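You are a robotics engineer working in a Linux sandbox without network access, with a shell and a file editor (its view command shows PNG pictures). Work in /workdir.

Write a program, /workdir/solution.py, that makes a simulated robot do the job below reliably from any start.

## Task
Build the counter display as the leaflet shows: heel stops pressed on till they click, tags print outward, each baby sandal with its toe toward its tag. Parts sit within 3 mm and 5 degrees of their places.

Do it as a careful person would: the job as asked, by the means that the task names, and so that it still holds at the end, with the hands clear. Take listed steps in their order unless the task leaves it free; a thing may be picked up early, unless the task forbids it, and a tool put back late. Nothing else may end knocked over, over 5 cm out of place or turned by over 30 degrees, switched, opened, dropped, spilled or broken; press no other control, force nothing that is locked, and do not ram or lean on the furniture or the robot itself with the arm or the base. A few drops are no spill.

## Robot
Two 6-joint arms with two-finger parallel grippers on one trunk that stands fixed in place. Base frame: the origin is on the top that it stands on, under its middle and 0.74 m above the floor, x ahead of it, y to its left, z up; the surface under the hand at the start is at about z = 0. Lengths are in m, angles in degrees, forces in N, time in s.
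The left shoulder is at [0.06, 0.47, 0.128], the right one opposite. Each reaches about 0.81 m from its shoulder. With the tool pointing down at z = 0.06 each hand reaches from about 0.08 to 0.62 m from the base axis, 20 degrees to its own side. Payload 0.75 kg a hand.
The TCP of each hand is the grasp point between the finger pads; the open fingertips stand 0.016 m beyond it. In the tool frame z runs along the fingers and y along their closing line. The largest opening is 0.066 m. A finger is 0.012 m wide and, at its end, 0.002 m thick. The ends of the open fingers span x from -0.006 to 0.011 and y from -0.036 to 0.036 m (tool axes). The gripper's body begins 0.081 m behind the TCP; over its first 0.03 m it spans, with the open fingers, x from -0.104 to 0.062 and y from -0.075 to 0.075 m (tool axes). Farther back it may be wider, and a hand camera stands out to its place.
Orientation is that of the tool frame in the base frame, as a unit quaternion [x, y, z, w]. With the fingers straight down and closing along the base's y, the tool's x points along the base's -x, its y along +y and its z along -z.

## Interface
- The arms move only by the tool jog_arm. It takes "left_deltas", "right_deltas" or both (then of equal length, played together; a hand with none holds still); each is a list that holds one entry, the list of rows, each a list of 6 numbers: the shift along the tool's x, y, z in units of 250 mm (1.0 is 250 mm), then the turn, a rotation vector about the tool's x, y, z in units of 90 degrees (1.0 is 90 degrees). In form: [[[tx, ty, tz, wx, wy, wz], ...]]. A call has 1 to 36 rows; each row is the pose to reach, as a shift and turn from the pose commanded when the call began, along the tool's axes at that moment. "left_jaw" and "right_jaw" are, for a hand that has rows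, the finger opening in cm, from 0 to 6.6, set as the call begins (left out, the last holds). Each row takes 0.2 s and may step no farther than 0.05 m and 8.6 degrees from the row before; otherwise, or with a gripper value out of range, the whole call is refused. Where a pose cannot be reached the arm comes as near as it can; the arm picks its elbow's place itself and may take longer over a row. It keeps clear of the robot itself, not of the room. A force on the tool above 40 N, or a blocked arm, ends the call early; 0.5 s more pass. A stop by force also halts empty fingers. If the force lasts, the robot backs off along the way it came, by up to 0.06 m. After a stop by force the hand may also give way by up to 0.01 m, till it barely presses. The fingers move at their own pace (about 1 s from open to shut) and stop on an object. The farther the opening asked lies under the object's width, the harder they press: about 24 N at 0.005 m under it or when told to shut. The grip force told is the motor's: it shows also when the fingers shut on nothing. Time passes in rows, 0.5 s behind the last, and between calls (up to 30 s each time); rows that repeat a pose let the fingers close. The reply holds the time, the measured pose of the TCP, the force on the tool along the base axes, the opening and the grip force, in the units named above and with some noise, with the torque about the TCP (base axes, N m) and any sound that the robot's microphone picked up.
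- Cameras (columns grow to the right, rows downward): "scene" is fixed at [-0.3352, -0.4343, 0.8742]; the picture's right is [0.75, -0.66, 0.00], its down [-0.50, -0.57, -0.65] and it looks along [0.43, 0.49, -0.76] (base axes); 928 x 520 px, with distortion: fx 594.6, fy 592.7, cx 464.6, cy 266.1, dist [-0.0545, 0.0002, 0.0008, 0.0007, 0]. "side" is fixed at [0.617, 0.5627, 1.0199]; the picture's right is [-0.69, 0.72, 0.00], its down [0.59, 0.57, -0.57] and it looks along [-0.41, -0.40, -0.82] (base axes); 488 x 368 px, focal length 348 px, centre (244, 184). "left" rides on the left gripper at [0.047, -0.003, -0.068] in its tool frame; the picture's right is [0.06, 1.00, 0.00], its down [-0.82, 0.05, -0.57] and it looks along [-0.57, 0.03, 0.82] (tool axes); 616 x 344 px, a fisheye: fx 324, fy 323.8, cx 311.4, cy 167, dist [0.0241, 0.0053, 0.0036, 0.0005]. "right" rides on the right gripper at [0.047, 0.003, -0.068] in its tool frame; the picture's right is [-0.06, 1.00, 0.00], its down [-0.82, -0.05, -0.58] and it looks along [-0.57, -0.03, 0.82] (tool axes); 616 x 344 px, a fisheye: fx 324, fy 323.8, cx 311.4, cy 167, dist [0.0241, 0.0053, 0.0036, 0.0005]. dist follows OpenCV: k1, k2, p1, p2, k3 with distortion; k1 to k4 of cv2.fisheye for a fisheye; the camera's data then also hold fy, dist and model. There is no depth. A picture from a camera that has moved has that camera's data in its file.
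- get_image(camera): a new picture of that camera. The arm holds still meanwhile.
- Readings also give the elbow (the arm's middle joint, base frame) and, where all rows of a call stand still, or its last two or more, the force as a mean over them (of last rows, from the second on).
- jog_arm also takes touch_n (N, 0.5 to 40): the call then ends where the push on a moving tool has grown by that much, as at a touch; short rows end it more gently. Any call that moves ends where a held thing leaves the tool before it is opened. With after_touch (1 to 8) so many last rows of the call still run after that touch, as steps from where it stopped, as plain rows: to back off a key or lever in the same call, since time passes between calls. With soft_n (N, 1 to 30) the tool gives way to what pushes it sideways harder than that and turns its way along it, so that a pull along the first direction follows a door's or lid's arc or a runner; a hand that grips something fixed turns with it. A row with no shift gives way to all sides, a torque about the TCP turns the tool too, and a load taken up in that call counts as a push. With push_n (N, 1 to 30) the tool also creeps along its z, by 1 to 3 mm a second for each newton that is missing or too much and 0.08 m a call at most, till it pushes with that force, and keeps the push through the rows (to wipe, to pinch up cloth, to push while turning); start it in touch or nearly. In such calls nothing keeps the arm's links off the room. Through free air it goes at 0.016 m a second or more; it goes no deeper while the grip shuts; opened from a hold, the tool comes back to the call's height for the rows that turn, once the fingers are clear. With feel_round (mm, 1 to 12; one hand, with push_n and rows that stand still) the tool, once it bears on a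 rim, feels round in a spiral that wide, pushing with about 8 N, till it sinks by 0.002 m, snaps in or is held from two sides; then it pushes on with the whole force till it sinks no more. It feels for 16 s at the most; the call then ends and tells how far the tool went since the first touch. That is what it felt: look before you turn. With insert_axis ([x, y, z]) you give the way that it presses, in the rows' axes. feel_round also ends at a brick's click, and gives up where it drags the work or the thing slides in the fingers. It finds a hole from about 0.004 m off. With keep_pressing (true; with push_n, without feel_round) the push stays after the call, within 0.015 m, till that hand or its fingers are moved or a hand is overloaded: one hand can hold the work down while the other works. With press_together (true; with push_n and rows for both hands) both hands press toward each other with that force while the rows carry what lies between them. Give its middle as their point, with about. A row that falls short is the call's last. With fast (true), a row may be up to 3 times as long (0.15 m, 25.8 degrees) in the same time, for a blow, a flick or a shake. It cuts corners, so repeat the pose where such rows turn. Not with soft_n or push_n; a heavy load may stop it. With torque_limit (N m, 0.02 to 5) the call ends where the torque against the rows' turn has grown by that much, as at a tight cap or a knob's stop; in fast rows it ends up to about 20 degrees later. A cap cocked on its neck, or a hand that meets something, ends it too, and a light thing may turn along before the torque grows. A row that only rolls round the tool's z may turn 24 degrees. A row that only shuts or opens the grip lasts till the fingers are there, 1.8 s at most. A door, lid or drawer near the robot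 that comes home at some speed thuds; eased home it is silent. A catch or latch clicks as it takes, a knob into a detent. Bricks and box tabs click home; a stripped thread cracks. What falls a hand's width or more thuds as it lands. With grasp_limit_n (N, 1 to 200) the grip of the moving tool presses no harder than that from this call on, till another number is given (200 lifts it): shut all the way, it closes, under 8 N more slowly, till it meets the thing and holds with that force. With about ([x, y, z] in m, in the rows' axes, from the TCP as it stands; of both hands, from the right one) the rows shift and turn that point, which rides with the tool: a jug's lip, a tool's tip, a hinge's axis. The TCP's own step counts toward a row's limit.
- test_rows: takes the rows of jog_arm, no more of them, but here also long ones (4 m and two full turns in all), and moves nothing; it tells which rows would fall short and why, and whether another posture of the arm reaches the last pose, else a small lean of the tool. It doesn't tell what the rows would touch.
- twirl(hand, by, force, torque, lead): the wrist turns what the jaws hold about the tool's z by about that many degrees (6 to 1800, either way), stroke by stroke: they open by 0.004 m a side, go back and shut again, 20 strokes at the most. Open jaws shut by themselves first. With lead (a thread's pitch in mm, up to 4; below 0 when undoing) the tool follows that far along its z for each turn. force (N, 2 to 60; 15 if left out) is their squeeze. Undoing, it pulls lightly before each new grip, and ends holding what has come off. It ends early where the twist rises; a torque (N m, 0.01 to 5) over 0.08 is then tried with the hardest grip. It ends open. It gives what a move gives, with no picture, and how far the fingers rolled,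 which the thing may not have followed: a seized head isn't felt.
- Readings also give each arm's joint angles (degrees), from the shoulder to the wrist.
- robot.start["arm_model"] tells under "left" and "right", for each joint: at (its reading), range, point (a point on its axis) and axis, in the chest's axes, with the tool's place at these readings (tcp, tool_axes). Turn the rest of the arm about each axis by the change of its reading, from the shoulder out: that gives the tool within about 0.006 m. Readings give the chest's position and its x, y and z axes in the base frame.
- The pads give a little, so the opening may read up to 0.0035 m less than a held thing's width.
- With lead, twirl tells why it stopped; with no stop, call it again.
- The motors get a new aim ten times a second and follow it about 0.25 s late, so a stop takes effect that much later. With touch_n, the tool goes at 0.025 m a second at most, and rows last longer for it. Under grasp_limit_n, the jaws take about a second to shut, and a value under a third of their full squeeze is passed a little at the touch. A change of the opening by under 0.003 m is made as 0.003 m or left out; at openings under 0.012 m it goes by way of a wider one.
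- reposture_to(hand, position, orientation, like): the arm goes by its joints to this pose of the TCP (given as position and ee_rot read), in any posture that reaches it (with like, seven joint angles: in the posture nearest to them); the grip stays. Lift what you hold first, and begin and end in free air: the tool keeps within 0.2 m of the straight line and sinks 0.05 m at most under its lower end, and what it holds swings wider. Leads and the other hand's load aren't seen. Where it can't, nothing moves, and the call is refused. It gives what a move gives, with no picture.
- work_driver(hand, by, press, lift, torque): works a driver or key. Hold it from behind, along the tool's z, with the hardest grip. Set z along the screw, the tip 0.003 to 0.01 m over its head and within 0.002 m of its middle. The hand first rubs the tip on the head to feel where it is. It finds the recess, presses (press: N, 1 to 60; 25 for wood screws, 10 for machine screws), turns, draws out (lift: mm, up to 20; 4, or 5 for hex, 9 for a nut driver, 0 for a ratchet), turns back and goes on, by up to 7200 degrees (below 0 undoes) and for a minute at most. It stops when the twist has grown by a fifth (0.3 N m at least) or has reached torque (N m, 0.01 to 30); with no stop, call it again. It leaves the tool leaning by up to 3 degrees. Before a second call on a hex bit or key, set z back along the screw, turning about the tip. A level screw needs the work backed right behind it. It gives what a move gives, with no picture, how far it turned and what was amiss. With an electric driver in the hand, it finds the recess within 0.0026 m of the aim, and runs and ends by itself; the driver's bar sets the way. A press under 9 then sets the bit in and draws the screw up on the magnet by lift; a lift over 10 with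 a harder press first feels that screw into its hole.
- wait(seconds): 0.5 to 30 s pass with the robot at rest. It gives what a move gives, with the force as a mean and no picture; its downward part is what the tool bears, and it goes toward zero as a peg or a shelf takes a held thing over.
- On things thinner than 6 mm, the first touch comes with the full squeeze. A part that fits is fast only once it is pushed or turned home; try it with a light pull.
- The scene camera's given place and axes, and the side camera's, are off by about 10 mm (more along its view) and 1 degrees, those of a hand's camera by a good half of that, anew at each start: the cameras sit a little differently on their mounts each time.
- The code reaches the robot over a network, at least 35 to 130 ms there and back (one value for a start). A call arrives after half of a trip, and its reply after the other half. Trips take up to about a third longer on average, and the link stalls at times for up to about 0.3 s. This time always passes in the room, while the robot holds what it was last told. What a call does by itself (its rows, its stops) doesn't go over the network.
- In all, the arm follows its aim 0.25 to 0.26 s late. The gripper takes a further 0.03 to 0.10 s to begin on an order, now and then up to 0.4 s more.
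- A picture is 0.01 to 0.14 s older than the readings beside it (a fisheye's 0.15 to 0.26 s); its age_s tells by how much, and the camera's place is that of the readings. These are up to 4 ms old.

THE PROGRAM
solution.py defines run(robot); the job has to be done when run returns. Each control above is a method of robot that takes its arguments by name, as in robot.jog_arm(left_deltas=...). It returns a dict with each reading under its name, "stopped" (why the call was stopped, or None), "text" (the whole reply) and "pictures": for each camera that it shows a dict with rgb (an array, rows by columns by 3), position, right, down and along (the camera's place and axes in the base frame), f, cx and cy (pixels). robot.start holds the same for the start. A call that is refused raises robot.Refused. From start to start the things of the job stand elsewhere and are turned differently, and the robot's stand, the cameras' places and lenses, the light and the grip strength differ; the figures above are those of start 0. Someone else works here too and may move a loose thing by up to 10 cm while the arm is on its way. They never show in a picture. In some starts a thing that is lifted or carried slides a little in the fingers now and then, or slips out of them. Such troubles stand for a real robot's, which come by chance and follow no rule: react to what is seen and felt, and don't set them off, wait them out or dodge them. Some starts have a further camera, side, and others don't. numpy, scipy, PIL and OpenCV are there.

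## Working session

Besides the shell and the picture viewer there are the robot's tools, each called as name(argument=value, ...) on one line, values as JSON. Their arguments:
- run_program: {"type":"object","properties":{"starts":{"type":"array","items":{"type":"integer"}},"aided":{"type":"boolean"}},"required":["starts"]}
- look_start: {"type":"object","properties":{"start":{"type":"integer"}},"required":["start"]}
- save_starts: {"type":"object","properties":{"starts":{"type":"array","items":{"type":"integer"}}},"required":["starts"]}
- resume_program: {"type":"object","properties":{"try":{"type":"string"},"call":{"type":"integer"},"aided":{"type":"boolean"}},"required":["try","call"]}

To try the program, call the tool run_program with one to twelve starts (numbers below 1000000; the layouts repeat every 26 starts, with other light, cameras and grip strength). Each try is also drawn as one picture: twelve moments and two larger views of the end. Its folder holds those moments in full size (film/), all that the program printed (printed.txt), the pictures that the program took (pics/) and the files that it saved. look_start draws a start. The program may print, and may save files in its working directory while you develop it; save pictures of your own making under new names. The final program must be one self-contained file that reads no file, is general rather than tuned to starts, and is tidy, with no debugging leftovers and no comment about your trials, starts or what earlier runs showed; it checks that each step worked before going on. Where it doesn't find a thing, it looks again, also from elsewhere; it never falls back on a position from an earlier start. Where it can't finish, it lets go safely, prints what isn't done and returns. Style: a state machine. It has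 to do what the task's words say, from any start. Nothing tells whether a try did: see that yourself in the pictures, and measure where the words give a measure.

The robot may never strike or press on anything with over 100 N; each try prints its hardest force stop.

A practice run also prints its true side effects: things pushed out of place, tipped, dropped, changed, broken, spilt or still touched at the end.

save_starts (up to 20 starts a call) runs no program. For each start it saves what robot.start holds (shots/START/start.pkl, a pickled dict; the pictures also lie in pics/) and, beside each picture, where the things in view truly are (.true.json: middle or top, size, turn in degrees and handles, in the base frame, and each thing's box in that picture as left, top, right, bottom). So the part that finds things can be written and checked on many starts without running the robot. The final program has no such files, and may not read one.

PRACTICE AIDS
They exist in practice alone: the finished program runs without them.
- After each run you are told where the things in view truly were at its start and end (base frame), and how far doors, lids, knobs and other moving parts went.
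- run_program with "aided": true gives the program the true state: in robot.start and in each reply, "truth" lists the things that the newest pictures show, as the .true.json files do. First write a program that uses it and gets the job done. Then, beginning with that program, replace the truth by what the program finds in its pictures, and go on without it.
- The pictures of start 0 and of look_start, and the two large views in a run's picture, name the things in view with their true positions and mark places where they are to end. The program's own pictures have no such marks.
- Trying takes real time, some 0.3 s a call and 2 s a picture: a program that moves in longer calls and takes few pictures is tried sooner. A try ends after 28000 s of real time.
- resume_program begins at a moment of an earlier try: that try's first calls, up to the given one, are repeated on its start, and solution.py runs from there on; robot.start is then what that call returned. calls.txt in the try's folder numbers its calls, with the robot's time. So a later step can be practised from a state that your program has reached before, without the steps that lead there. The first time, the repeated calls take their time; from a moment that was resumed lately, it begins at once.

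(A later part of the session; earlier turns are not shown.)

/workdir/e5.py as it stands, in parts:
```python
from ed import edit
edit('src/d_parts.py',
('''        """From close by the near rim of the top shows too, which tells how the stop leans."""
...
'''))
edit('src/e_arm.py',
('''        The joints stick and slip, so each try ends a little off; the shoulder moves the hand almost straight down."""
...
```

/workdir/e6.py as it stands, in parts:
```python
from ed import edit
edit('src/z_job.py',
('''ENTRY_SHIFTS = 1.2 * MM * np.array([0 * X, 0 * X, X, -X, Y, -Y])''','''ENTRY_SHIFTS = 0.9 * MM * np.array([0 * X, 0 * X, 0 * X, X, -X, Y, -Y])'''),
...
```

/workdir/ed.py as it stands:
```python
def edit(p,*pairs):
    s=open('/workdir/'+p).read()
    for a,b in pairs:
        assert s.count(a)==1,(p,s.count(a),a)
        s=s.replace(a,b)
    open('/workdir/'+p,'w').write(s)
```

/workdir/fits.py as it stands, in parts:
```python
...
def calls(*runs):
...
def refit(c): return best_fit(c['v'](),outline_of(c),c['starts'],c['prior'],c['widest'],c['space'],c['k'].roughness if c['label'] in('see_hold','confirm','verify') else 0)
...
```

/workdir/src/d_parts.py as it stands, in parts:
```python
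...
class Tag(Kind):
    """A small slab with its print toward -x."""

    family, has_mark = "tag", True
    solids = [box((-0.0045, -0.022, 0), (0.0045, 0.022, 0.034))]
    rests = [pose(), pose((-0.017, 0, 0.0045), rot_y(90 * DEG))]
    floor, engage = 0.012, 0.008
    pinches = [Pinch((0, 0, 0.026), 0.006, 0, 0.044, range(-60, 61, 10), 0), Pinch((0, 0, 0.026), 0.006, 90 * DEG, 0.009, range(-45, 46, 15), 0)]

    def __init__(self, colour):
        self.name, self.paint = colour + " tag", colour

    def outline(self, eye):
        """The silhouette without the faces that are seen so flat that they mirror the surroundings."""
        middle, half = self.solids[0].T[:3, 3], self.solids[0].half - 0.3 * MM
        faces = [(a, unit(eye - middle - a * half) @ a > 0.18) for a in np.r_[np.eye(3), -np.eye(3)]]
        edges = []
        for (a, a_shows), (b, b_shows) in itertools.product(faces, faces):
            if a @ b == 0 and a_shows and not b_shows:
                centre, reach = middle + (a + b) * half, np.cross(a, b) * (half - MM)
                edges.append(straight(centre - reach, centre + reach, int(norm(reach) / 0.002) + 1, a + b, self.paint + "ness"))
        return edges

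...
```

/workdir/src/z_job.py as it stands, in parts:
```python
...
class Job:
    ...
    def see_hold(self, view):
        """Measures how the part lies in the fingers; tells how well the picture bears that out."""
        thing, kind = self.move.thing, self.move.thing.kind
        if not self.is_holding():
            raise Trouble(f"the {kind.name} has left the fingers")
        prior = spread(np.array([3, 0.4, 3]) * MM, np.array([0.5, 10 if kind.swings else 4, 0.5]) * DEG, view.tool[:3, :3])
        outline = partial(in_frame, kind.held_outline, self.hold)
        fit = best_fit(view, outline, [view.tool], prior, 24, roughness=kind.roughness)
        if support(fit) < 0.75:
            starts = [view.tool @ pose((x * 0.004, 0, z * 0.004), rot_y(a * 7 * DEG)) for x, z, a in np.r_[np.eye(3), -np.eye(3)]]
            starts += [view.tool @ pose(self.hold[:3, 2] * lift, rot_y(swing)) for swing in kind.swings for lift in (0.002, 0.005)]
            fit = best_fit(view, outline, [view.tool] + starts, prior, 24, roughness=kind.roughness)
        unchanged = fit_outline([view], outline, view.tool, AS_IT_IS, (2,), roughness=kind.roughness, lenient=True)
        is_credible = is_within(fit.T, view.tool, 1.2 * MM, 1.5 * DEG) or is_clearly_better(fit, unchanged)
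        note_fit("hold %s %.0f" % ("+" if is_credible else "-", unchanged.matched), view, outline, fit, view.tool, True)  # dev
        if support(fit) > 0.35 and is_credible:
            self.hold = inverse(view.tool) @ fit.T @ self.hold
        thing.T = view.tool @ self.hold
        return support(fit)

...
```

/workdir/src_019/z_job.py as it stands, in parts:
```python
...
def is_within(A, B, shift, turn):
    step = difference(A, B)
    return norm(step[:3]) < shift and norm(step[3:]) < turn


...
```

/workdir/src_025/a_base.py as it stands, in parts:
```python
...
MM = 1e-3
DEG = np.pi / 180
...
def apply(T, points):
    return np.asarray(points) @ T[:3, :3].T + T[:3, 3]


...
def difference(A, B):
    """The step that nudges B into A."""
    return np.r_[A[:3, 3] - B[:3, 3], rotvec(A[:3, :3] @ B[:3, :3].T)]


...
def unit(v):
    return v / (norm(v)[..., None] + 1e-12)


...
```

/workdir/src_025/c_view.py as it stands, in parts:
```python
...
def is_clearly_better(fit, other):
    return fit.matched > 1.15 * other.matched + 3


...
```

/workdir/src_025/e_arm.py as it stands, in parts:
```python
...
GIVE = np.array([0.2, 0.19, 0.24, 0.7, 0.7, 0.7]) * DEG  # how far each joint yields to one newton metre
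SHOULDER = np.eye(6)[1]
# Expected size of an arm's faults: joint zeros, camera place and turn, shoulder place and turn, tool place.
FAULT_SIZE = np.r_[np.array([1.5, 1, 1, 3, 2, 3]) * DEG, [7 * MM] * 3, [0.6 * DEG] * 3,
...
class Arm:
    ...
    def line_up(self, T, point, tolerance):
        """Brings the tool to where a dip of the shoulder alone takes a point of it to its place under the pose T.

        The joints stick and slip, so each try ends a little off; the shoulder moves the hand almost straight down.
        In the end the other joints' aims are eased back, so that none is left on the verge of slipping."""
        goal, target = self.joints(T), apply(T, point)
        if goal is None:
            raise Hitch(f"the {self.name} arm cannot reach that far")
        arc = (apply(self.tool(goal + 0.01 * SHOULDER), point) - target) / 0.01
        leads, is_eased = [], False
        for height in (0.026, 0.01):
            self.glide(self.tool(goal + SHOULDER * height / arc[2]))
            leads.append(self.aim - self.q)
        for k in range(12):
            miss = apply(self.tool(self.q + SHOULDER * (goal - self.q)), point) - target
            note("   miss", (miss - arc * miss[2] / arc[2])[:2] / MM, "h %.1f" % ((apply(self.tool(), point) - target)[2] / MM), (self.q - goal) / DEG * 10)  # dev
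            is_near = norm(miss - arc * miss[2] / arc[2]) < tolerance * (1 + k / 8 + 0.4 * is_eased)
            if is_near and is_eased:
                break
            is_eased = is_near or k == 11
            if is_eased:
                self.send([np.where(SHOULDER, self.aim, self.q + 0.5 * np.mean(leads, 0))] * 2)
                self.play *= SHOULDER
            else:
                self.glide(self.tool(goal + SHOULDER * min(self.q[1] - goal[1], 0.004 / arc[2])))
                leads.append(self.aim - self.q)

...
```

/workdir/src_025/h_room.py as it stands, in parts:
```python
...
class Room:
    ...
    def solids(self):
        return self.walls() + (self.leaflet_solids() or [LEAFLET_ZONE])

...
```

View /workdir/v/a.png

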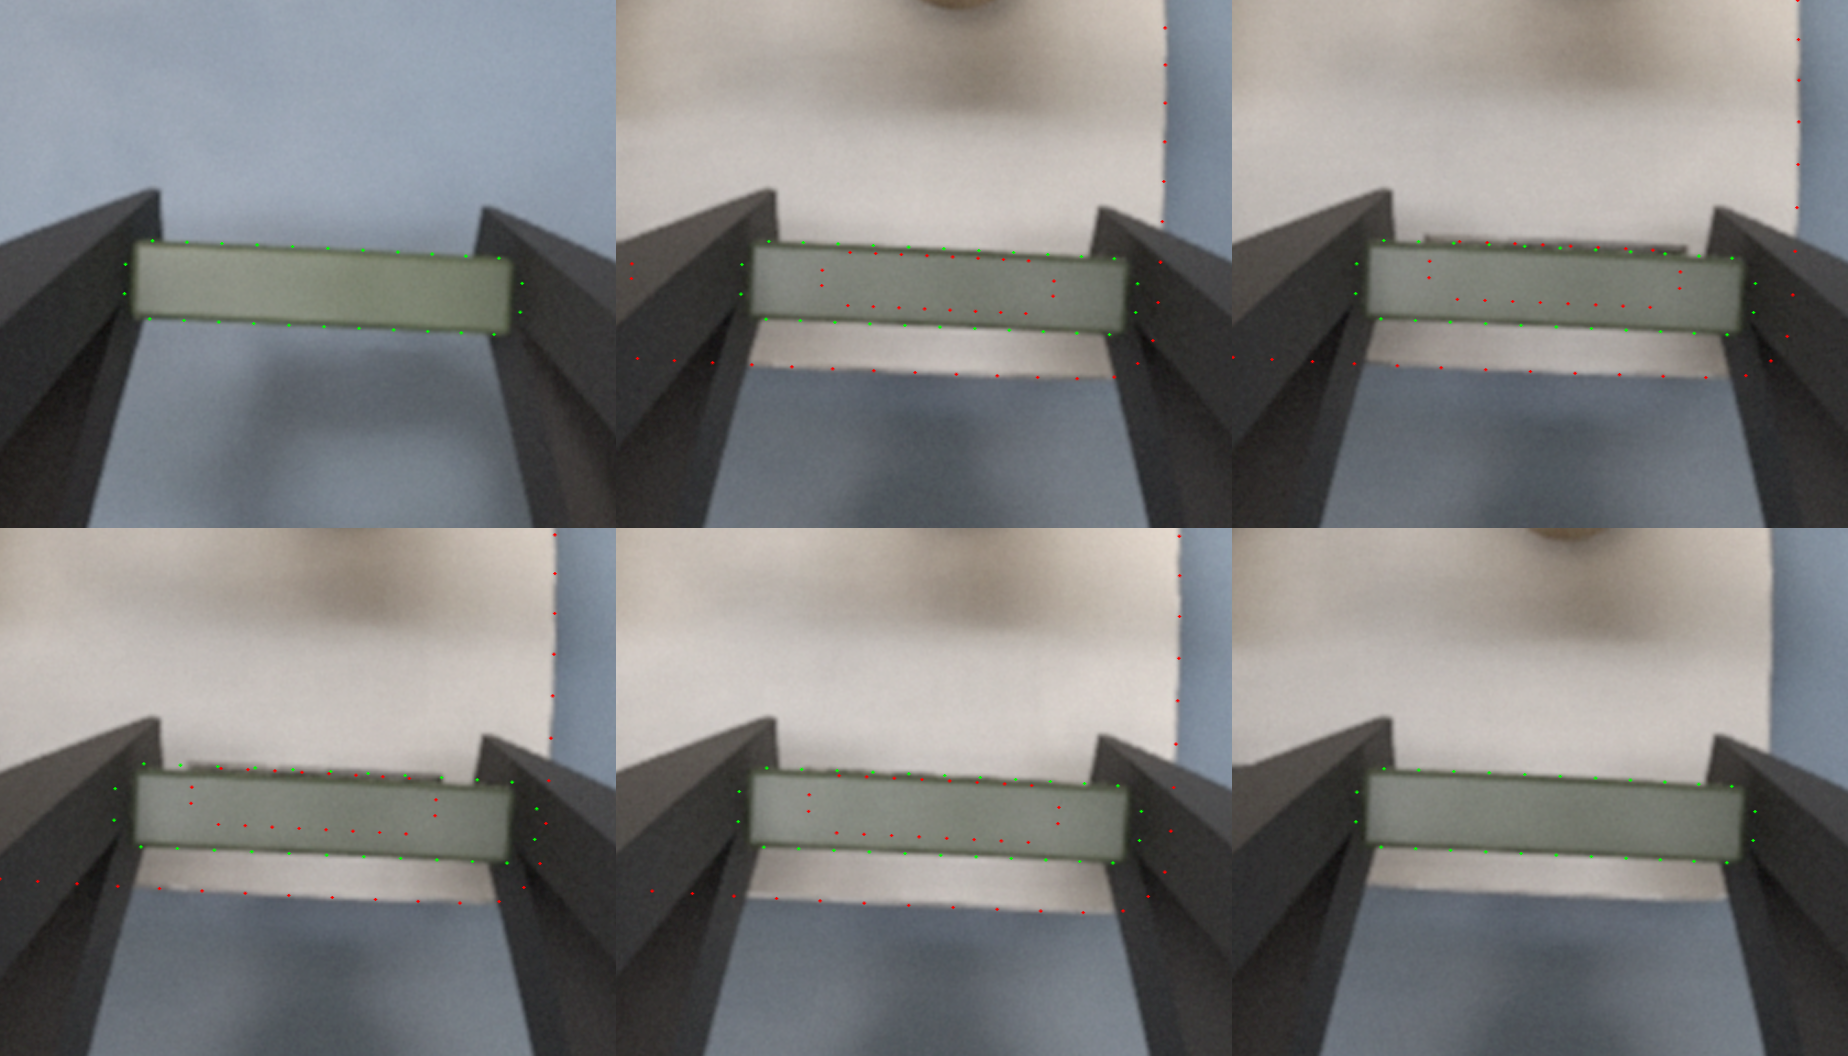

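```bash
cd /workdir && cat src/c_view.py; cat fits.py
```

```text
# ---------------------------------------------------------------- pictures and outline fitting

# A stretch of outline: points, the directions along it and out of it, and the image feature that is high inside.
Edge = namedtuple("Edge", "points along outward feature weight")
Fit = namedtuple("Fit", "T information matched expected")


def edge(points, along, outward, feature, weight=1.0):
    points = np.asarray(points, float)
    return Edge(points, np.broadcast_to(along, points.shape), np.broadcast_to(outward, points.shape), feature, weight)


def straight(a, b, n, outward, feature, weight=1.0):
    a, b = np.array(a, float), np.array(b, float)
    return edge(a + (np.arange(n)[:, None] + 0.5) / n * (b - a), unit(b - a), outward, feature, weight)


def arc(centre, radius, angles, feature, weight=1.0, sense=1):
    out = np.c_[np.cos(angles), np.sin(angles), np.zeros(len(angles))]
    return edge(np.asarray(centre) + radius * out, np.cross(Z, out), sense * out, feature, weight)


def rounded_rectangle(half_x, half_y, radius, z, step, feature):
    edges = []
    for k in range(4):
        R = rot_z(k * np.pi / 2)
        a, b = (half_x, half_y) if k % 2 == 0 else (half_y, half_x)
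        edges.append(straight(R @ (a, radius - b, z), R @ (a, b - radius, z), int(2 * (b - radius) / step), R @ X, feature))
        edges.append(arc(R @ (a - radius, b - radius, z), radius, (k + np.array([0.2, 0.5, 0.8])) * np.pi / 2, feature))
    return edges


def finger_outline(opening):
    """The fingers' straight edges as the hand camera sees them, in the tool frame."""
    edges = []
    for side in (1, -1):
        def at(x, y, z):
            return np.array([x, side * (y + opening / 2 / MM), z]) * MM
        edges += [straight(at(-16.85, 4.14, -25), at(-3.0, 0.27, 12.7), 14, -side * Y, "dark"),
                  straight(at(-0.5, -0.06, 16), at(4.5, -0.04, 16), 3, -side * Y, "dark"),
                  straight(at(8.4, 2.72, 14), at(15.3, 17.57, -20), 14, X, "dark")]
    return edges


FINGER_SHADOW = np.array([[-32, 8.4, -67], [-16.85, 4.1, -25], [-1.8, 0, 16], [8, 0, 16], [8, 1.9, 16], [17.8, 23.2, -33],
                          [21.5, 31, -40], [25.3, 31, -50], [26, 45, -62], [-32, 60, -67]]) * MM


class View:
    """One picture of a hand camera, with the camera's calibrated pose."""

    def __init__(self, picture, arm, q):
        self.picture, self.arm, self.q, self.opening = picture, arm, q, arm.opening
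        self.robot_shape = []
        self.rgb = np.asarray(picture["rgb"], np.float32)
        self.focal = np.array([picture["f"], picture.get("fy", picture["f"])])
        self.centre = np.array([picture["cx"], picture["cy"]])
        self.lens = np.r_[np.array(picture["dist"][:4])[::-1], 1.0]
        self.features = {}
        self.refresh()

    def refresh(self):
        """Takes over the arm's present calibration."""
        self.tool = self.arm.tool(self.q)
        self.T = self.arm.camera(self.q)
        self.eye = self.T[:3, 3]
        blocked = np.zeros(self.rgb.shape[:2], np.uint8)
        rim = np.vstack([line(a, b, 8) for a, b in zip(FINGER_SHADOW, FINGER_SHADOW[1:])]) + Y * self.opening / 2
        for side in (1, -1):
            uv = self.project(apply(self.tool, rim * [1, side, 1]))
            cv2.fillPoly(blocked, [np.round(uv).astype(np.int32)], 1)
        self.blocked = cv2.dilate(blocked, np.ones((7, 7), np.uint8)).astype(np.float32)

    def project(self, points):
        local = (points - self.eye) @ self.T[:3, :3]
        off_axis = np.hypot(local[..., 0], local[..., 1]) + 1e-12
        angle = np.minimum(np.arctan2(off_axis, local[..., 2]), 1.7)
        return local[..., :2] * (angle * np.polyval(self.lens, angle ** 2) / off_axis)[..., None] * self.focal + self.centre

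    def rays(self, uv):
        flat = (np.asarray(uv, float) - self.centre) / self.focal
        angles = np.linspace(0, 1.5, 300)
        angle = np.interp(norm(flat), angles * np.polyval(self.lens, angles ** 2), angles)[..., None]
        return np.concatenate([unit(flat) * np.sin(angle), np.cos(angle)], -1) @ self.T[:3, :3].T

    def on_level(self, uv, z):
        """Where the pixels' rays meet the plane at this height."""
        rays = self.rays(uv)
        return self.eye + rays * ((z - self.eye[2]) / np.minimum(rays[..., 2:], -1e-3))

    def sample(self, image, uv, outside=0):
        uv = uv.astype(np.float32)
        flat = uv.reshape(len(uv), -1, 2)
        values = cv2.remap(image, flat[..., 0], flat[..., 1], cv2.INTER_LINEAR, borderValue=(outside,) * 4)
        return values.reshape(uv.shape[:-1] + image.shape[2:])

    def is_clear(self, uv):
        """Whether the pixels lie in the picture and beside the fingers."""
        return self.sample(self.blocked, uv, outside=1) < 0.01

    def depth_image(self, space, slack):
        height, width = self.rgb.shape[:2]
        uv = np.stack(np.meshgrid(np.arange(1.5, width, 4), np.arange(1.5, height, 4)), -1)
        depth = space.depth(self.eye, self.rays(uv.reshape(-1, 2)), slack).reshape(uv.shape[:2])
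        return cv2.resize(depth.astype(np.float32), (width, height), interpolation=cv2.INTER_NEAREST)

    def feature(self, name):
        if name not in self.features:
            self.features[name] = FEATURES[name](self.feature, self).astype(np.float32)
        return self.features[name]

    def match(self, edges, T, reach, occluders=None, masked=True, lenient=False):
        """Seeks the picture's edge across each outline point, up to reach pixels away; if lenient, any strong edge will do."""
        points = np.vstack([e.points for e in edges])
        along, outward = (np.vstack([getattr(e, key) for e in edges]) @ T[:3, :3].T for key in ("along", "outward"))
        names = np.concatenate([[e.feature] * len(e.points) for e in edges])
        weights = np.concatenate([[e.weight] * len(e.points) for e in edges])
        world = apply(T, points)
        uv = self.project(world)
        tangent = unit(self.project(world + 1e-4 * along) - uv)
        normal = np.c_[-tangent[:, 1], tangent[:, 0]]
        normal *= np.sign(((self.project(world + 1e-4 * outward) - uv) * normal).sum(1))[:, None]
        steps = np.arange(-reach - 2, reach + 2.01, 0.5)
        comb = uv[:, None] + steps[:, None] * normal[:, None]
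        clear = self.is_clear(comb) if masked else self.sample(np.ones_like(self.rgb[..., 0]), comb) > 0.99
        clear = clear[:, :-8] & clear[:, 8:]
        visible = clear[:, 2 * reach]
        if occluders is not None:
            visible = visible & ~occluders.hides(self.eye, world)
        colour = sum(self.sample(self.rgb, comb + k * tangent[:, None]) for k in (-1, 0, 1)) / 3
        slope = norm(colour[:, 2:] - colour[:, :-2])
        inside = np.zeros(comb.shape[:2], np.float32)
        for name in set(names):
            inside[names == name] = self.sample(self.feature(name), comb[names == name])
        drop = np.clip(inside[:, :-8] - inside[:, 8:], 0, 1)
        before, peak, after = slope[:, 2:-4], slope[:, 3:-3], slope[:, 4:-2]
        drop = np.maximum(drop, 0.25 * lenient * (peak > 7))
        score = np.sqrt(peak) * drop * (clear & (peak >= before) & (peak > after) & (drop > 0.2) & (peak > 3))
        best = np.argmax(score / (1 + (steps[4:-4] / (reach + 1)) ** 2), 1)
        at = np.arange(len(uv)), best
        offset = steps[4:-4][best] + 0.25 * (before - after)[at] / np.minimum((before - 2 * peak + after)[at], -1e-6)
        good = visible & (score[at] > 0)
        inner, outer = colour[:, :-8][at].mean(1), colour[:, 8:][at].mean(1)
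        bloom = np.sign(inner - outer) * np.interp(np.maximum(inner, outer), (215, 245), (0.2, 0.8))
        found = uv + offset[:, None] * normal
        return Match(self, points[good], found[good], normal[good], weights[good], bloom[good], weights[visible].sum())


class Match(namedtuple("Match", "view points found normal weights bloom expected")):
    """Outline points with the edge pixels found for them; bloom is how far glare may have pushed each one."""

    def misses(self, T):
        """The pixel distances at this pose, and how they change with a nudge of it."""
        world = apply(T, self.points)
        uv = self.view.project(world[None] + np.r_[[np.zeros(3)], 1e-5 * np.eye(3)][:, None])
        across = ((uv - self.found) * self.normal).sum(-1)
        slope = (across[1:] - across[0]).T / 1e-5
        return across[0], np.c_[slope, np.cross(world - T[:3, 3], slope)]


def fit_outline(views, outline, start, prior, reaches=(8, 4, 2), occluders=None, masked=True, roughness=0.0, lenient=False):
    """Moves a pose until outline(eye in the pose's frame) lies on the edges in all views."""
    T, glare = start, np.zeros(len(views))
    tolerance = max(1.0, *(roughness * view.focal[0] / norm(start[:3, 3] - view.eye) for view in views))
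    for reach in np.maximum(reaches, round(2 * tolerance)):
        matches = [v.match(outline(apply(inverse(T), v.eye)), T, reach, occluders, masked, lenient and reach <= 2) for v in views]
        for softness in (0.6, 0.3, 0.2):
            information, pull, matched = np.zeros((6, 6)), prior @ difference(T, start), 0.0
            for k, match in enumerate(matches):
                raw, slope = match.misses(T)
                miss = raw + glare[k] * match.bloom
                weight = match.weights / (1 + (miss / (softness * reach + 0.1)) ** 2) / max(0.6, 0.4 * reach) ** 2
                stiffness, coupling = 1 + weight @ match.bloom ** 2, slope.T @ (weight * match.bloom)
                glare[k] = -(weight * match.bloom) @ raw / stiffness
                information += slope.T @ (slope * weight[:, None]) - np.outer(coupling, coupling) / stiffness
                pull += slope.T @ (weight * raw) + coupling * glare[k]
                matched += match.weights[abs(miss) < tolerance].sum()
            T = nudged(T, -np.linalg.solve(information + prior, pull))
    return Fit(T, information, matched, sum(match.expected for match in matches))


def support(fit):
    return fit.matched / max(fit.expected, 1.0)


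def is_clearly_better(fit, other):
    return fit.matched > 1.15 * other.matched + 3


def best_fit(view, outline, starts, prior, widest, occluders=None, roughness=0.0):
    """The best of a narrow and a wide search from each of these poses; the first gives way only to a clearly better one."""
    fits = [fit_outline([view], outline, T, prior, reaches, occluders, roughness=roughness, lenient=True)
            for T in starts for reaches in ((6, 3, 2, 2), (widest, widest // 2, 4, 2, 2))]
    first, best = (max(some, key=lambda fit: fit.matched) for some in (fits[:2], fits))
    return best if is_clearly_better(best, first) else first


def in_frame(outline, T, eye):
    """The outline of something that has this pose in some frame, as an outline of that frame."""
    return [e._replace(points=apply(T, e.points), along=e.along @ T[:3, :3].T, outward=e.outward @ T[:3, :3].T)
            for e in outline(apply(inverse(T), eye))]


def colour_axes(rgb):
    """Lightness, warmth (red against blue) and greenness, as logarithms."""
    r, g, b = np.moveaxis(np.log(rgb + 8), -1, 0)
    return np.stack([np.log(rgb.mean(-1) + 8), r - b, g - (r + b) / 2], -1)


def table_colour(view):
    """The colour of the large cool-toned surface in a picture."""
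    colours = colour_axes(cv2.GaussianBlur(view.rgb, (0, 0), 2))[view.blocked == 0]
    colours = colours[colours[:, 0] > np.percentile(colours[:, 0], 90) - 1.0]
    return np.median(colours[colours[:, 1] < np.percentile(colours[:, 1], 5) + 0.1], 0)


def ramp(values, low, high):
    return np.clip((values - low) / (high - low), 0, 1)


FEATURES = {
    "colour": lambda f, view: colour_axes(cv2.GaussianBlur(view.rgb, (0, 0), 0.7)) - view.arm.table_colour,
    "light": lambda f, view: 2 * np.log(view.rgb.mean(2) + 8),
    "dark": lambda f, view: -f("light"),
    "lightness": lambda f, view: f("colour")[..., 0],
    "warmth": lambda f, view: f("colour")[..., 1],
    "coolness": lambda f, view: -f("warmth"),
    "tint": lambda f, view: f("colour")[..., 2],
    "redness": lambda f, view: -2 * f("tint"),
    "greenness": lambda f, view: 4 * np.maximum(f("tint"), 0) - 0.3 * f("lightness") - 0.5 * np.maximum(f("warmth"), 0.5),
    "blueness": lambda f, view: -np.maximum(f("lightness"), -0.8) - np.maximum(f("warmth"), 0.1),
    "wood": lambda f, view: ramp(f("warmth"), 0.45, 0.6) * ramp(f("tint"), -0.12, -0.07) * ramp(f("tint"), 0.14, 0.1),
    "red": lambda f, view: ramp(f("tint"), -0.09, -0.16),
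    "green": lambda f, view: ramp(f("tint"), 0.06, 0.11) * ramp(f("warmth"), 0.62, 0.55),
    "blue": lambda f, view: ramp(f("warmth"), 0.1, 0.03) * ramp(-10 * f("tint") - 0.8 * f("lightness") - 2 * f("warmth"), 0.4, 0.7),
    "black": lambda f, view: (ramp(f("lightness"), -0.15, -0.45) * ramp(f("warmth"), 0.0, 0.08) * ramp(f("warmth"), 0.4, 0.3)
                              * ramp(abs(f("tint")), 0.07, 0.05)),
    "table": lambda f, view: ramp(f("warmth"), 0.2, 0.12) * ramp(f("lightness"), -0.6, -0.4) * ramp(f("lightness"), 0.45, 0.3),
}


exec(open('lib.py').read())
np.set_printoptions(precision=1,suppress=True,linewidth=200,sign=' ',floatmode='fixed')
K={k.name:k for k in POSTS+[SHELF,STOP]+TAGS+SANDALS};U=np.repeat([MM,DEG],3)
def calls(*runs):
    out=[]
    for run in (os.path.basename(r) for p in runs for r in sorted(glob.glob('runs/'+p))):
        log,extra,path=load(run);arms={n:Arm(Fake(log[0][2]),n) for n in('left','right')}
        if 'faults' not in extra: continue
        for n,a in arms.items(): a.calibrate(extra['faults'][n])
        views={}
        for c in extra.get('calls') or pickle.load(open(path+'/fits.pkl','rb')):
            if c['label']=='release': continue
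            def get(c=c,log=log,extra=extra,path=path,arms=arms,views=views):
                if c['view'] not in views:
                    i,n,q,_=extra['views'][c['view']];arms[n].opening=c['opening'];views[c['view']]=View(picture(log,path,i,n),arms[n],q)
                return views[c['view']]
            c['v']=get;c['run']=run;c['k']=K[c['kind']];c['fit']=Fit(*c['fit']);c['space']=c['occ'] and Space([Solid(*s) for s in c['occ']]);out.append(c)
    return out
def outline_of(c):
    if c['label']=='see_hold': return partial(in_frame,c['k'].held_outline,c['hold'])
    if c['label'] in('confirm','verify'): return c['k'].outline
    return plate_outline if c['outline']=='plate_outline' else getattr(SHELF,c['outline'])
def refit(c): return best_fit(c['v'](),outline_of(c),c['starts'],c['prior'],c['widest'],c['space'],c['k'].roughness if c['label'] in('see_hold','confirm','verify') else 0)
def dd(c,fit):
    T=c['starts'][0];d=difference(fit.T,T)
    return (np.r_[d[:3]@T[:3,:3],d[3:]@T[:3,:3]] if c['label']=='see_hold' else d)/U
def line_(c,fit): return '%s v%d %s %s %.0f/%.0f %s  was %.0f/%.0f %s'%(c['run'][-7:],c['view'],c['label'],c['kind'],fit.matched,fit.expected,dd(c,fit),c['fit'].matched,c['fit'].expected,dd(c,c['fit']))
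```

```bash
cd /workdir && cat > t39.py <<'EOF'
exec(open('fits.py').read())
C=calls('02[2-5]*')
print(C[0].keys())
S={}
prev=None
for c in C:
    first=c['label']=='see_hold' and (prev is None or prev['label']=='confirm') and prev['kind']==c['kind']
    prev=c
    if not first: continue
    T=c['starts'][0];d=difference(c['fit'].T,T);k=c['k']
    mid=apply(T@c['hold'],k.solids[0].T[:3,3]);v=c['v']();ray=unit(mid-v.eye)
    mv=apply(c['fit'].T@c['hold'],k.solids[0].T[:3,3])-mid
    key=k.family+('_thin' if c['opening']<.012 else '')
    S.setdefault(key,[]).append([mv@ray/MM,mv@np.cross(ray,T[:3,1])/MM,d[3:]@T[:3,1]/DEG,np.degrees(np.arccos(-ray[2])),c['fit'].matched,c['fit'].expected])
for k,a in S.items():
    a=np.array(a);print(k,len(a),'median',np.median(a,0),'mad',1.48*np.median(abs(a-np.median(a,0)),0),'sd',a.std(0))
for k in('tag','tag_thin'): print(np.array(S[k])[np.argsort(np.array(S[k])[:,3])].T)
EOF
python3 t39.py
```

```text
dict_keys(['label', 'kind', 'view', 'tool', 'T', 'opening', 'starts', 'prior', 'widest', 'occ', 'fit', 'hold', 'grip', 'outline', 'call', 'v', 'run', 'k', 'space'])
post 67 median [-0.0 -0.1 -0.5 33.1 29.0 31.0] mad [  0.4   0.3   0.5  15.0   8.9  10.4] sd [  0.5   0.4   0.7  16.0   8.2   9.6]
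shelf 36 median [ 0.2  0.5 -0.1 27.8 44.8 47.5] mad [ 0.4  0.3  0.2  5.5  3.0  1.5] sd [ 1.3  0.9  2.4  9.3  5.7  4.7]
stop 39 median [ 0.0  0.3 -0.4 46.5 16.0 18.0] mad [  0.9   0.2   0.6  17.1   3.0   4.4] sd [  1.0   0.3   0.7  13.6   3.9   3.7]
tag_thin 13 median [-0.2 -0.2  0.0 32.2 22.0 24.0] mad [  1.5   0.4   1.8  15.6   5.9   4.4] sd [  1.2   0.4   1.6  16.9   6.4   6.7]
tag 35 median [-0.0  0.1 -0.3 35.5 27.0 28.0] mad [  0.6   0.2   0.5  26.9   1.5   1.5] sd [  1.4   0.2   0.5  18.9   4.0   3.9]
sandal 41 median [ 0.1  0.2 -0.1  9.6 43.7 59.5] mad [  0.8   0.6   0.5  10.3  13.0  16.6] sd [  0.9   0.6   0.8  15.0  11.5  17.0]
[[-2.6 -5.1 -3.5 -2.9  1.1 -3.0  0.8  1.5  0.7  0.7  0.9  0.4  0.4  0.4  0.4  0.4  0.6  0.4 -0.3 -0.0 -0.3 -0.0 -0.1  0.2  0.3 -0.6 -0.3  0.2 -0.4 -0.0 -0.3 -0.2 -0.2  0.1 -0.4]
 [ 0.3  0.3  0.6  0.5  0.7 -0.1  0.2  0.2  0.1 -0.1 -0.5  0.0  0.1  0.1 -0.1  0.3 -0.1  0.5  0.2  0.2  0.1  0.2  0.0  0.3  0.0  0.1  0.2  0.0  0.2 -0.1 -0.1 -0.2 -0.0  0.1  0.2]
 [ 0.1 -0.5 -0.6 -0.5  0.6 -1.0  0.4  0.7  0.7  0.4  0.4  0.1 -0.3 -0.0  0.1 -0.3 -0.1 -0.4 -0.6  0.0 -0.3 -0.3 -0.7 -0.7 -0.3 -1.1 -0.9 -0.6 -1.0  0.0 -0.6 -0.7 -0.1 -0.6 -0.0]
 [ 3.3  6.4  7.0  8.7  8.8 11.5 14.8 16.3 17.3 18.5 19.6 24.9 29.0 29.1 29.5 34.6 35.3 35.5 35.5 35.7 45.1 46.4 47.8 49.8 49.8 52.3 54.9 55.4 55.4 56.2 57.3 57.6 59.6 59.7 69.2]
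 [17.0 14.0 17.0 17.0 20.0 17.0 23.0 25.0 25.0 25.0 24.0 27.0 26.0 26.0 25.0 28.0 26.0 28.0 26.0 27.0 28.0 28.0 27.0 28.0 27.0 28.0 28.0 28.0 27.0 28.0 28.0 28.0 27.0 28.0 28.0]
 [17.0 17.0 17.0 17.0 20.0 17.0 23.0 25.0 25.0 25.0 24.0 27.0 26.0 26.0 25.0 28.0 26.0 28.0 26.0 28.0 28.0 28.0 28.0 28.0 28.0 28.0 28.0 28.0 28.0 28.0 28.0 28.0 28.0 30.0 28.0]]
[[-1.1 -1.2 -0.6 -2.4  0.1  0.6  0.7 -0.2  1.0  1.0  1.2 -1.2 -2.5]
 [-0.4 -0.5 -0.5 -0.8  0.3  0.4  0.0 -0.4 -0.1 -0.3  0.1  0.8 -0.2]
 [ 3.2  3.0  2.4  1.8 -0.6  0.0  0.0 -0.7 -2.2 -0.9 -0.7  1.8  1.2]
 [11.9 12.1 15.6 16.0 27.7 30.8 32.2 32.8 39.7 40.4 42.7 60.7 68.5]
 [11.0 13.0 12.0 12.0 27.0 26.0 26.0 24.0 25.0 22.0 26.0 21.0 11.0]
 [13.0 14.0 12.0 12.0 27.0 27.0 26.0 26.0 26.0 24.0 28.0 21.0 11.0]]
```

```bash
cd /workdir && python3 - <<'EOF'
from ed import edit
edit('src/d_parts.py',("""        \"\"\"The silhouette without the faces that are seen so flat that they mirror the surroundings.\"\"\"
        middle, half = self.solids[0].T[:3, 3], self.solids[0].half - 0.3 * MM
""","""        \"\"\"The silhouette of the rounded edges, without the faces that are seen so flat that they mirror the surroundings.\"\"\"
        middle, half = self.solids[0].T[:3, 3], self.solids[0].half - self.rounding
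"""),("""                centre, reach = middle + (a + b) * half, np.cross(a, b) * (half - MM)
""","""                centre, reach = middle + (a + b) * half, np.cross(a, b) * (half - 0.3 * MM)
                centre += self.rounding * unit(np.cross(eye - centre, reach)) * np.sign(np.cross(eye - centre, reach) @ (a + b))
"""),("""    floor, engage = 0.012, 0.008
""","""    floor, engage, rounding = 0.012, 0.008, 0.001
"""))
EOF
cat > t40.py <<'EOF'
exec(open('fits.py').read())
C=calls('02[2-5]*')
L=[];prev=None
for c in C:
    first=c['label']=='see_hold' and (prev is None or prev['label']=='confirm') and prev['kind']==c['kind']
    prev=c
    if first and c['k'].family=='tag': L.append(c)
for r in (.0006,.001,.0014):
  Tag.rounding=r;S={}
  for c in L:
    f=refit(c);T=c['starts'][0];d=difference(f.T,T);k=c['k']
    mid=apply(T@c['hold'],k.solids[0].T[:3,3]);v=c['v']();ray=unit(mid-v.eye)
    mv=apply(f.T@c['hold'],k.solids[0].T[:3,3])-mid
    key=k.family+('_thin' if c['opening']<.012 else '')
    S.setdefault(key,[]).append([mv@ray/MM,mv@np.cross(ray,T[:3,1])/MM,d[3:]@T[:3,1]/DEG,np.degrees(np.arccos(-ray[2])),f.matched,f.expected])
  print(r)
  for k in('tag','tag_thin'): a=np.array(S[k]);print(a[np.argsort(a[:,3])].T[0],'sd',a.std(0)[:3],'mean',a.mean(0))
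EOF
python3 t40.py
```

```text
0.0006
[ 1.5 -0.6  0.7  1.1  0.0  0.9  1.0  1.9  1.0  1.0  1.2  1.1  0.9  1.1  1.0  1.1  1.2  1.4  0.3  0.7  0.5  0.7  1.1  1.1  1.4  0.4  0.6  1.0  0.6  0.5  0.5  0.7  0.8  1.2  0.6] sd [ 0.4  0.2  0.4] mean [ 0.9  0.1 -0.5 35.4 25.4 25.6]
[ 1.1  1.4  2.1  0.3  1.5  2.0  1.9  1.2  2.1  2.1  2.6  2.0  0.6] sd [ 0.6  0.2  1.2] mean [ 1.6  0.3 -0.0 33.1 20.4 20.6]
0.001
[ 1.1 -0.8  0.5  0.8  0.0  0.8  0.6  1.0  0.3  0.3  0.5  0.6  0.6  0.6  0.4  0.7  0.9  0.9  0.2  0.3  0.2  0.5  0.5  0.8  0.8  0.3  0.4  1.0 -0.0  0.5  0.4  0.3  0.5  0.8  0.3] sd [ 0.4  0.2  0.2] mean [ 0.5  0.1 -0.0 35.4 25.1 25.3]
[ 0.8  1.1  1.7  0.1  0.9  1.3  1.4  0.6  1.6  1.5  2.2  1.5  0.3] sd [ 0.6  0.2  1.0] mean [ 1.1  0.3 -0.1 33.1 19.2 19.2]
0.0014
[ 0.7 -0.8  0.4  0.5 -0.1  0.6  0.1  0.2 -0.5 -0.4 -0.2  0.0  0.2  0.3  0.0  0.3  0.5  0.4 -0.1 -0.1 -0.0  0.1  0.2  0.4  0.6  0.2  0.2  0.8 -0.2  0.1  0.2  0.0  0.1  0.5  0.1] sd [ 0.3  0.2  0.4] mean [  0.2   0.2   0.5  35.4  24.9  25.3]
[ 0.4  0.8  1.3 -0.3  0.4  0.8  0.8  0.0  1.2  0.9  1.8  1.1 -0.2] sd [ 0.6  0.2  1.0] mean [ 0.7  0.3 -0.1 33.1 18.8 19.0]
```

```bash
cd /workdir && python3 - <<'EOF'
from ed import edit
edit('src/d_parts.py',("0.012, 0.008, 0.001\n","0.012, 0.008, 0.0011\n"))
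edit('src/z_job.py',("""        is_credible = is_within(fit.T, view.tool, 1.2 * MM, 1.5 * DEG) or is_clearly_better(fit, unchanged)
""","""        is_credible = (is_within(fit.T, view.tool, 1.2 * MM, 1.5 * DEG) or is_clearly_better(fit, unchanged)
                       or (self.entries > 0 and fit.matched > unchanged.matched + 1))
"""))
edit('src/e_arm.py',("self.q + 0.5 * np.mean(leads, 0))]","self.q + STEADY_LEAD * np.mean(leads, 0))]"),
("SHOULDER = np.eye(6)[1]\n","STEADY_LEAD = np.array([0.5, 0.5, 0.5, 0.9, 0.5, 0.9])  # the share of each joint's usual lead that just holds it still\nSHOULDER = np.eye(6)[1]\n"))
EOF
grep -h "sandal" runs/025_start104/notes.txt | cut -c1-150 | head -30;  n=$(grep -n "MOVE red sandal" runs/025_start104/notes.txt | head -1 | cut -d: -f1); sed -n "$n,\$p" runs/025_start104/notes.txt | grep "hold\|set \|confirm\|seat\|verify\|grip" | cut -c1-130 | head -60; grep -n -A14 "def sits_well" src/*.py
```

```text
691 t1099 MOVE red sandal (76.2 -281.3 -0.8 | 0.0 -0.0 -76.1) -> relay (124.0 -92.0 0.0 | 0.0 0.0 -75.0) right tilt 20 20 open 49 cost 0.0 1.4
703 t1123 MOVE red sandal (76.2 -284.1 77.2 | -0.0 -0.8 -75.8) -> relay (124.0 -92.0 0.0 | 0.0 0.0 -75.0) right tilt 20 20 open 49 cost 0.0 1.4
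714 t1138 MOVE red sandal (123.7 -91.3 0.0 | 0.0 -0.1 -75.3) -> red sandal in the left column left tilt 10 10 open 49 cost 0.0 0.1
726 t1162 MOVE red sandal (123.7 -93.4 74.2 | 0.0 0.6 -74.8) -> red sandal in the left column left tilt 10 10 open 49 cost 0.0 0.1
743 t1188   verify red sandal v130 39/60 [-1.1 -1.5  0.6  0.4  0.3 -0.5]
743 t1188 MOVE red sandal (312.2 182.9 72.9 | 0.4 0.3 -0.7) -> red sandal in the left column left tilt 0 0 open 49 cost 0.1 0.1
754 t1202 MOVE red sandal (311.2 183.3 146.6 | 0.3 1.3 -1.3) -> red sandal in the left column left tilt 1 0 open 49 cost 0.1 0.1
768 t1221   verify red sandal v134 41/59 [ 1.9 -1.4  1.4  0.2  0.7 -0.1]
768 t1221 MOVE red sandal (315.3 182.5 73.6 | 0.2 0.7 -0.2) -> red sandal in the left column left tilt 1 0 open 49 cost 0.1 0.1
779 t1234 MOVE red sandal (312.9 182.2 149.3 | 0.2 1.3 -0.0) -> red sandal in the left column left tilt 1 0 open 49 cost 0.1 0.1
793 t1252   verify red sandal v138 40/60 [ 1.6 -1.5  1.6  0.3  0.7 -0.1]
793 t1252 MOVE red sandal (315.2 182.5 74.1 | 0.3 0.7 -0.2) -> red sandal in the left column left tilt 1 0 open 49 cost 0.1 0.1
804 t1265 MOVE red sandal (312.6 185.2 149.6 | 0.5 1.0 -0.3) -> red sandal in the left column left tilt 1 0 open 49 cost 0.1 0.1
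822 t1289   verify red sandal v142 44/65 [ 0.3 -2.7  1.9 -0.   0.9  0.2]
822 t1289 MOVE red sandal (314.0 181.1 74.3 | -0.0 0.8 0.1) -> red sandal in the left column left tilt 1 0 open 49 cost 0.1 0.1
833 t1302 MOVE red sandal (314.0 182.2 147.4 | 0.6 1.6 -0.2) -> red sandal in the left column left tilt 1 0 open 49 cost 0.1 0.1
862 t1340   verify red sandal v147 42/63 [ 0.6 -1.3  1.9  0.   0.8 -0.3]
862 t1340 MOVE blue sandal (447.1 -326.0 -0.6 | 0.0 0.2 -169.9) -> relay (124.0 -92.0 0.0 | 0.0 0.0 -75.0) right tilt 0 0 open 49 cost 0.0 0.2
874 t1359 MOVE blue sandal (448.2 -326.8 67.7 | 0.4 1.4 -169.4) -> relay (124.0 -92.0 0.0 | 0.0 0.0 -75.0) right tilt 0 2 open 49 cost 0.0 0.2
885 t1377 MOVE blue sandal (126.0 -90.8 0.6 | -0.0 0.1 -74.9) -> blue sandal in the middle column left tilt 10 10 open 49 cost 0.0 0.1
897 t1399 MOVE blue sandal (124.8 -90.1 64.2 | 0.2 0.4 -75.9) -> blue sandal in the middle column left tilt 10 10 open 49 cost 0.0 0.1
922 t1436   verify blue sandal v156 37/57 [ 1.8  0.3 -0.4  0.1 -0.2  0.5]
922 t1436 MOVE blue sandal (315.6 98.2 107.1 | 0.1 -0.3 -0.3) -> blue sandal in the middle column left tilt 0 0 open 49 cost 0.1 0.1
933 t1449 MOVE blue sandal (315.2 97.4 173.7 | 0.5 -0.3 0.1) -> blue sandal in the middle column left tilt 1 0 open 49 cost 0.1 0.1
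947 t1467   verify blue sandal v160 37/60 [-0.2  0.5 -0.1 -0.1 -0.5  0.3]
947 t1467 MOVE green sandal (296.2 -96.9 -0.7 | 0.0 0.1 172.3) -> green sandal in the right column right tilt 30 30 open 49 cost 1.8 0.9
959 t1486 MOVE green sandal (295.0 -98.8 71.3 | 1.0 0.1 172.3) -> green sandal in the right column right tilt 30 31 open 49 cost 1.8 0.9
974 t1514   verify green sandal v164 79/106 [ 0.7  0.1  0.6 -0.3 -0.3 -0.5]
981 t1527    still green sandal 120/203 paint 0.85 view 1.9 [ 0.7 -0.3  0.9  0.1  0.1 -0.4]
981 t1527    still red sandal 55/88 paint 0.91 view 0.9 [ 2.3  0.3  0.7  0.4  0.1 -0.6]
695 t1112   confirm v123 69/77 [ 0.   0.  -0.1 -0.  -0.1  0.1]
700 t1119   grip 0.0341 23.8 [ 0.6  1.  -1.2]
703 t1123   hold + 59 v124 64/74 [ 0.5 -0.4  0.1  0.1  0.1  0. ]
706 t1128   hold + 66 v125 64/72 [ 0.2 -0.1 -0.2  0.1  0.1  0. ]
714 t1138   confirm v126 69/81 [-0.3  0.7  0.  -0.1 -0.1 -0.3]
718 t1151   confirm v127 48/61 [ 0.7 -0.5 -0.5  0.   0.   0.4]
723 t1158   grip 0.0336 27.2 [ 1.4  1.4 -2. ]
726 t1162   hold - 33 v128 33/50 [-1.4  0.5  0.1 -0.2 -2.2  0. ]
729 t1170   hold + 23 v129 28/50 [-0.6  0.3  0.4  0.   0.1  0.4]
729 t1170   seat v129 0/0 [0. 0. 0. 0. 0. 0.]
739 t1183   set [-0.3 -0.8  0.6 -0.2 -0.2 -0.5] [-1.0, 0.8, 1.5] 27.0
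743 t1188   seat v130 19/19 [-0.1  1.2  0.3  0.  -0.  -0.1]
743 t1188   verify red sandal v130 39/60 [-1.1 -1.5  0.6  0.4  0.3 -0.5]
746 t1192   confirm v131 40/57 [-0.9  0.2  1.1  0.1  0.6 -0.4]
751 t1199   grip 0.0341 25.8 [-1.4 -0.9 -0.6]
754 t1202   hold + 17 v132 26/32 [ 0.2  0.5  0.7  0.1  0.2 -0.1]
757 t1205   hold + 20 v133 21/33 [ 0.4  0.2 -0.3 -0.   0.4 -0.1]
757 t1205   seat v133 0/0 [0. 0. 0. 0. 0. 0.]
764 t1215   set [ 0.7 -0.7  1.5 -0.1  0.  -0. ] [-2.1, 1.7, 8.5] 26.0
768 t1221   seat v134 23/23 [ 0.   0.8  0.3  0.   0.  -0. ]
768 t1221   verify red sandal v134 41/59 [ 1.9 -1.4  1.4  0.2  0.7 -0.1]
771 t1223   confirm v135 43/61 [-0.3 -0.1  0.7  0.   0.2  0.2]
776 t1230   grip 0.0334 27.0 [ 0.9  0.  -1.4]
779 t1234   hold + 12 v136 24/30 [ 0.4  0.6  0.7  0.2  0.  -0.1]
782 t1237   hold + 19 v137 20/32 [ 0.3  0.1 -0.2  0.   0.2 -0.1]
782 t1237   seat v137 0/0 [0. 0. 0. 0. 0. 0.]
789 t1246   set [ 1.  -0.5  1.7 -0.2 -0.4  0.1] [-3.8, 4.3, 7.4] 27.4
793 t1252   seat v138 32/32 [ 0.2  0.9  0.5 -0.  -0.   0. ]
793 t1252   verify red sandal v138 40/60 [ 1.6 -1.5  1.6  0.3  0.7 -0.1]
796 t1255   confirm v139 43/58 [-0.3  0.4  0.2  0.1  0.2 -0.1]
801 t1262   grip 0.0338 26.1 [-1.5 -0.  -1. ]
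804 t1265   hold + 8 v140 22/30 [-0.2  0.7  1.7  0.3 -0.1  0. ]
807 t1268   hold + 19 v141 20/29 [ 0.4  0.2 -0.4  0.1  0.2 -0. ]
807 t1268   seat v141 0/0 [0. 0. 0. 0. 0. 0.]
818 t1283   set [ 0.4 -1.1  1.  -0.2 -0.2  0.2] [-1.9, 2.1, 10.3] 26.1
822 t1289   seat v142 24/24 [ 0.3  0.6  0.5 -0.  -0.   0. ]
822 t1289   verify red sandal v142 44/65 [ 0.3 -2.7  1.9 -0.   0.9  0.2]
825 t1292   confirm v143 40/58 [-0.3  0.6 -0.2  0.3  0.1 -0.2]
830 t1299   grip 0.0336 26.9 [ 0.1  0.2 -0.1]
833 t1302   hold + 17 v144 24/33 [ 0.5  0.5  0.3  0.2  0.1 -0. ]
836 t1306   hold + 21 v145 23/33 [ 0.4  0.1 -0.2  0.1  0.6 -0. ]
836 t1306   seat v145 0/0 [0. 0. 0. 0. 0. 0.]
845 t1317   set [-0.2 -1.5  2.  -0.4 -0.3  0.2] [-3.6, 3.0, 7.1] 27.3
848 t1320   hold + 19 v146 22/33 [-0.6  0.   0.5 -0.1  1.4 -0. ]
848 t1320   seat v146 0/0 [0. 0. 0. 0. 0. 0.]
858 t1334   set [-0.3 -0.2  1.7 -0.2  0.2 -0. ] [-0.9, 1.8, 10.9] 27.2
862 t1340   seat v147 32/32 [ 0.3  0.9  0.5 -0.  -0.   0. ]
862 t1340   verify red sandal v147 42/63 [ 0.6 -1.3  1.9  0.   0.8 -0.3]
866 t1349   confirm v148 66/113 [-0.6  0.8  0.9  0.  -0.1 -0.1]
871 t1356   grip 0.0329 26.4 [-1.4 -0.4 -1.2]
874 t1359   hold + 42 v149 59/79 [ 0.5 -0.4  0.3 -0.1 -1.1 -0.3]
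877 t1367   hold + 59 v150 58/80 [-0.2 -0.1 -0.1  0.1  0.1 -0.1]
885 t1377   confirm v151 61/114 [2.  1.2 0.6 0.1 0.1 0.1]
889 t1389   confirm v152 41/61 [ 0.7  0.6 -0.6  0.   0.  -0.1]
894 t1396   grip 0.0336 25.7 [-4.8 -1.9 -2.2]
897 t1399   hold + 41 v153 49/60 [-0.2  0.4  0.4 -0.  -0.7  0.6]
900 t1407   hold + 50 v154 49/55 [ 0.3  0.1 -0.5  0.   0.4  0.2]
900 t1407   seat v154 0/0 [0. 0. 0. 0. 0. 0.]
908 t1418   set [ 0.8 -1.2  1.1  0.3 -0.   0.1] [-0.9, 1.4, 10.6] 25.0
911 t1421   hold + 45 v155 47/55 [ 0.2 -0.1 -0.2 -0.   0.2 -0. ]
src/i_finding.py:22:    def sits_well(self, T):
src/i_finding.py-23-        """Whether the part lies near enough to this pose; the demand eases with each placing."""
src/i_finding.py-24-        miss, (sideways, height, turn) = abs(difference(self.T, T)), np.array(self.kind.leeway) * (0.9 + 0.1 * self.placings)
src/i_finding.py-25-        return norm(miss[:2]) < sideways and miss[2] < height and miss[3:5 if self.kind.is_round else 6].max() < turn
src/i_finding.py-26-
src/i_finding.py-27-    def needs_study(self):
src/i_finding.py-28-        return self.kind.has_mark and self.evidence < 1.9 and self.studies < 2
src/i_finding.py-29-
src/i_finding.py-30-    def weigh_mark(self, view, occluders):
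src/i_finding.py-31-        """Adds what a view tells about the part's front and back; tells whether that turned it round."""
src/i_finding.py-32-        if self.kind.has_mark:
src/i_finding.py-33-            self.evidence += self.kind.mark(view, self.T, occluders)[0]
src/i_finding.py-34-        turned = self.evidence < 0
src/i_finding.py-35-        if turned:
src/i_finding.py-36-            self.T, self.evidence = self.T @ pose(turn=rot_z(np.pi)), -self.evidence
```

```bash
cd /workdir && ls runs/025_start104 runs/025_start104/pics | head -30; cat runs/025_start104/printed.txt | tail -20; ls runs
```

```text
runs/025_start104:
calls.txt
cp
film
film.png
log.pkl
notes.txt
pics
printed.txt
solution.py

runs/025_start104/pics:
000_left.json
000_left.png
000_right.json
000_right.png
000_scene.json
000_scene.png
000_side.json
000_side.png
005_left.json
005_left.png
009_left.json
009_left.png
013_left.json
013_left.png
017_left.json
017_left.png
021_left.json
021_left.png
The red sandal in the left column sits badly and is placed again.
The red sandal in the left column sits badly and is placed again.
The red sandal in the left column sits badly and is placed again.
The red sandal in the left column sits badly and is placed again.
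The blue sandal in the middle column sits badly and is placed again.
The display is built.
002_start1
004_start0
005_start0
005_start26
006_start3
007_start3
008_start3
009_start0
009_start1
010_start12
010_start14
010_start2
010_start21
010_start4
010_start9
011_start30
011_start56
012_start12
012_start21
013_start21
014_start21
015_start21
016_start0
016_start21
017_start21
018_start21
019_start5
019_start6
020_start108
020_start110
020_start111
020_start113
021_start108
022_start105
022_start107
022_start112
022_start123
023_start5
024_start131
024_start134
024_start136
024_start138
025_start104
025_start106
025_start160
025_start162
```

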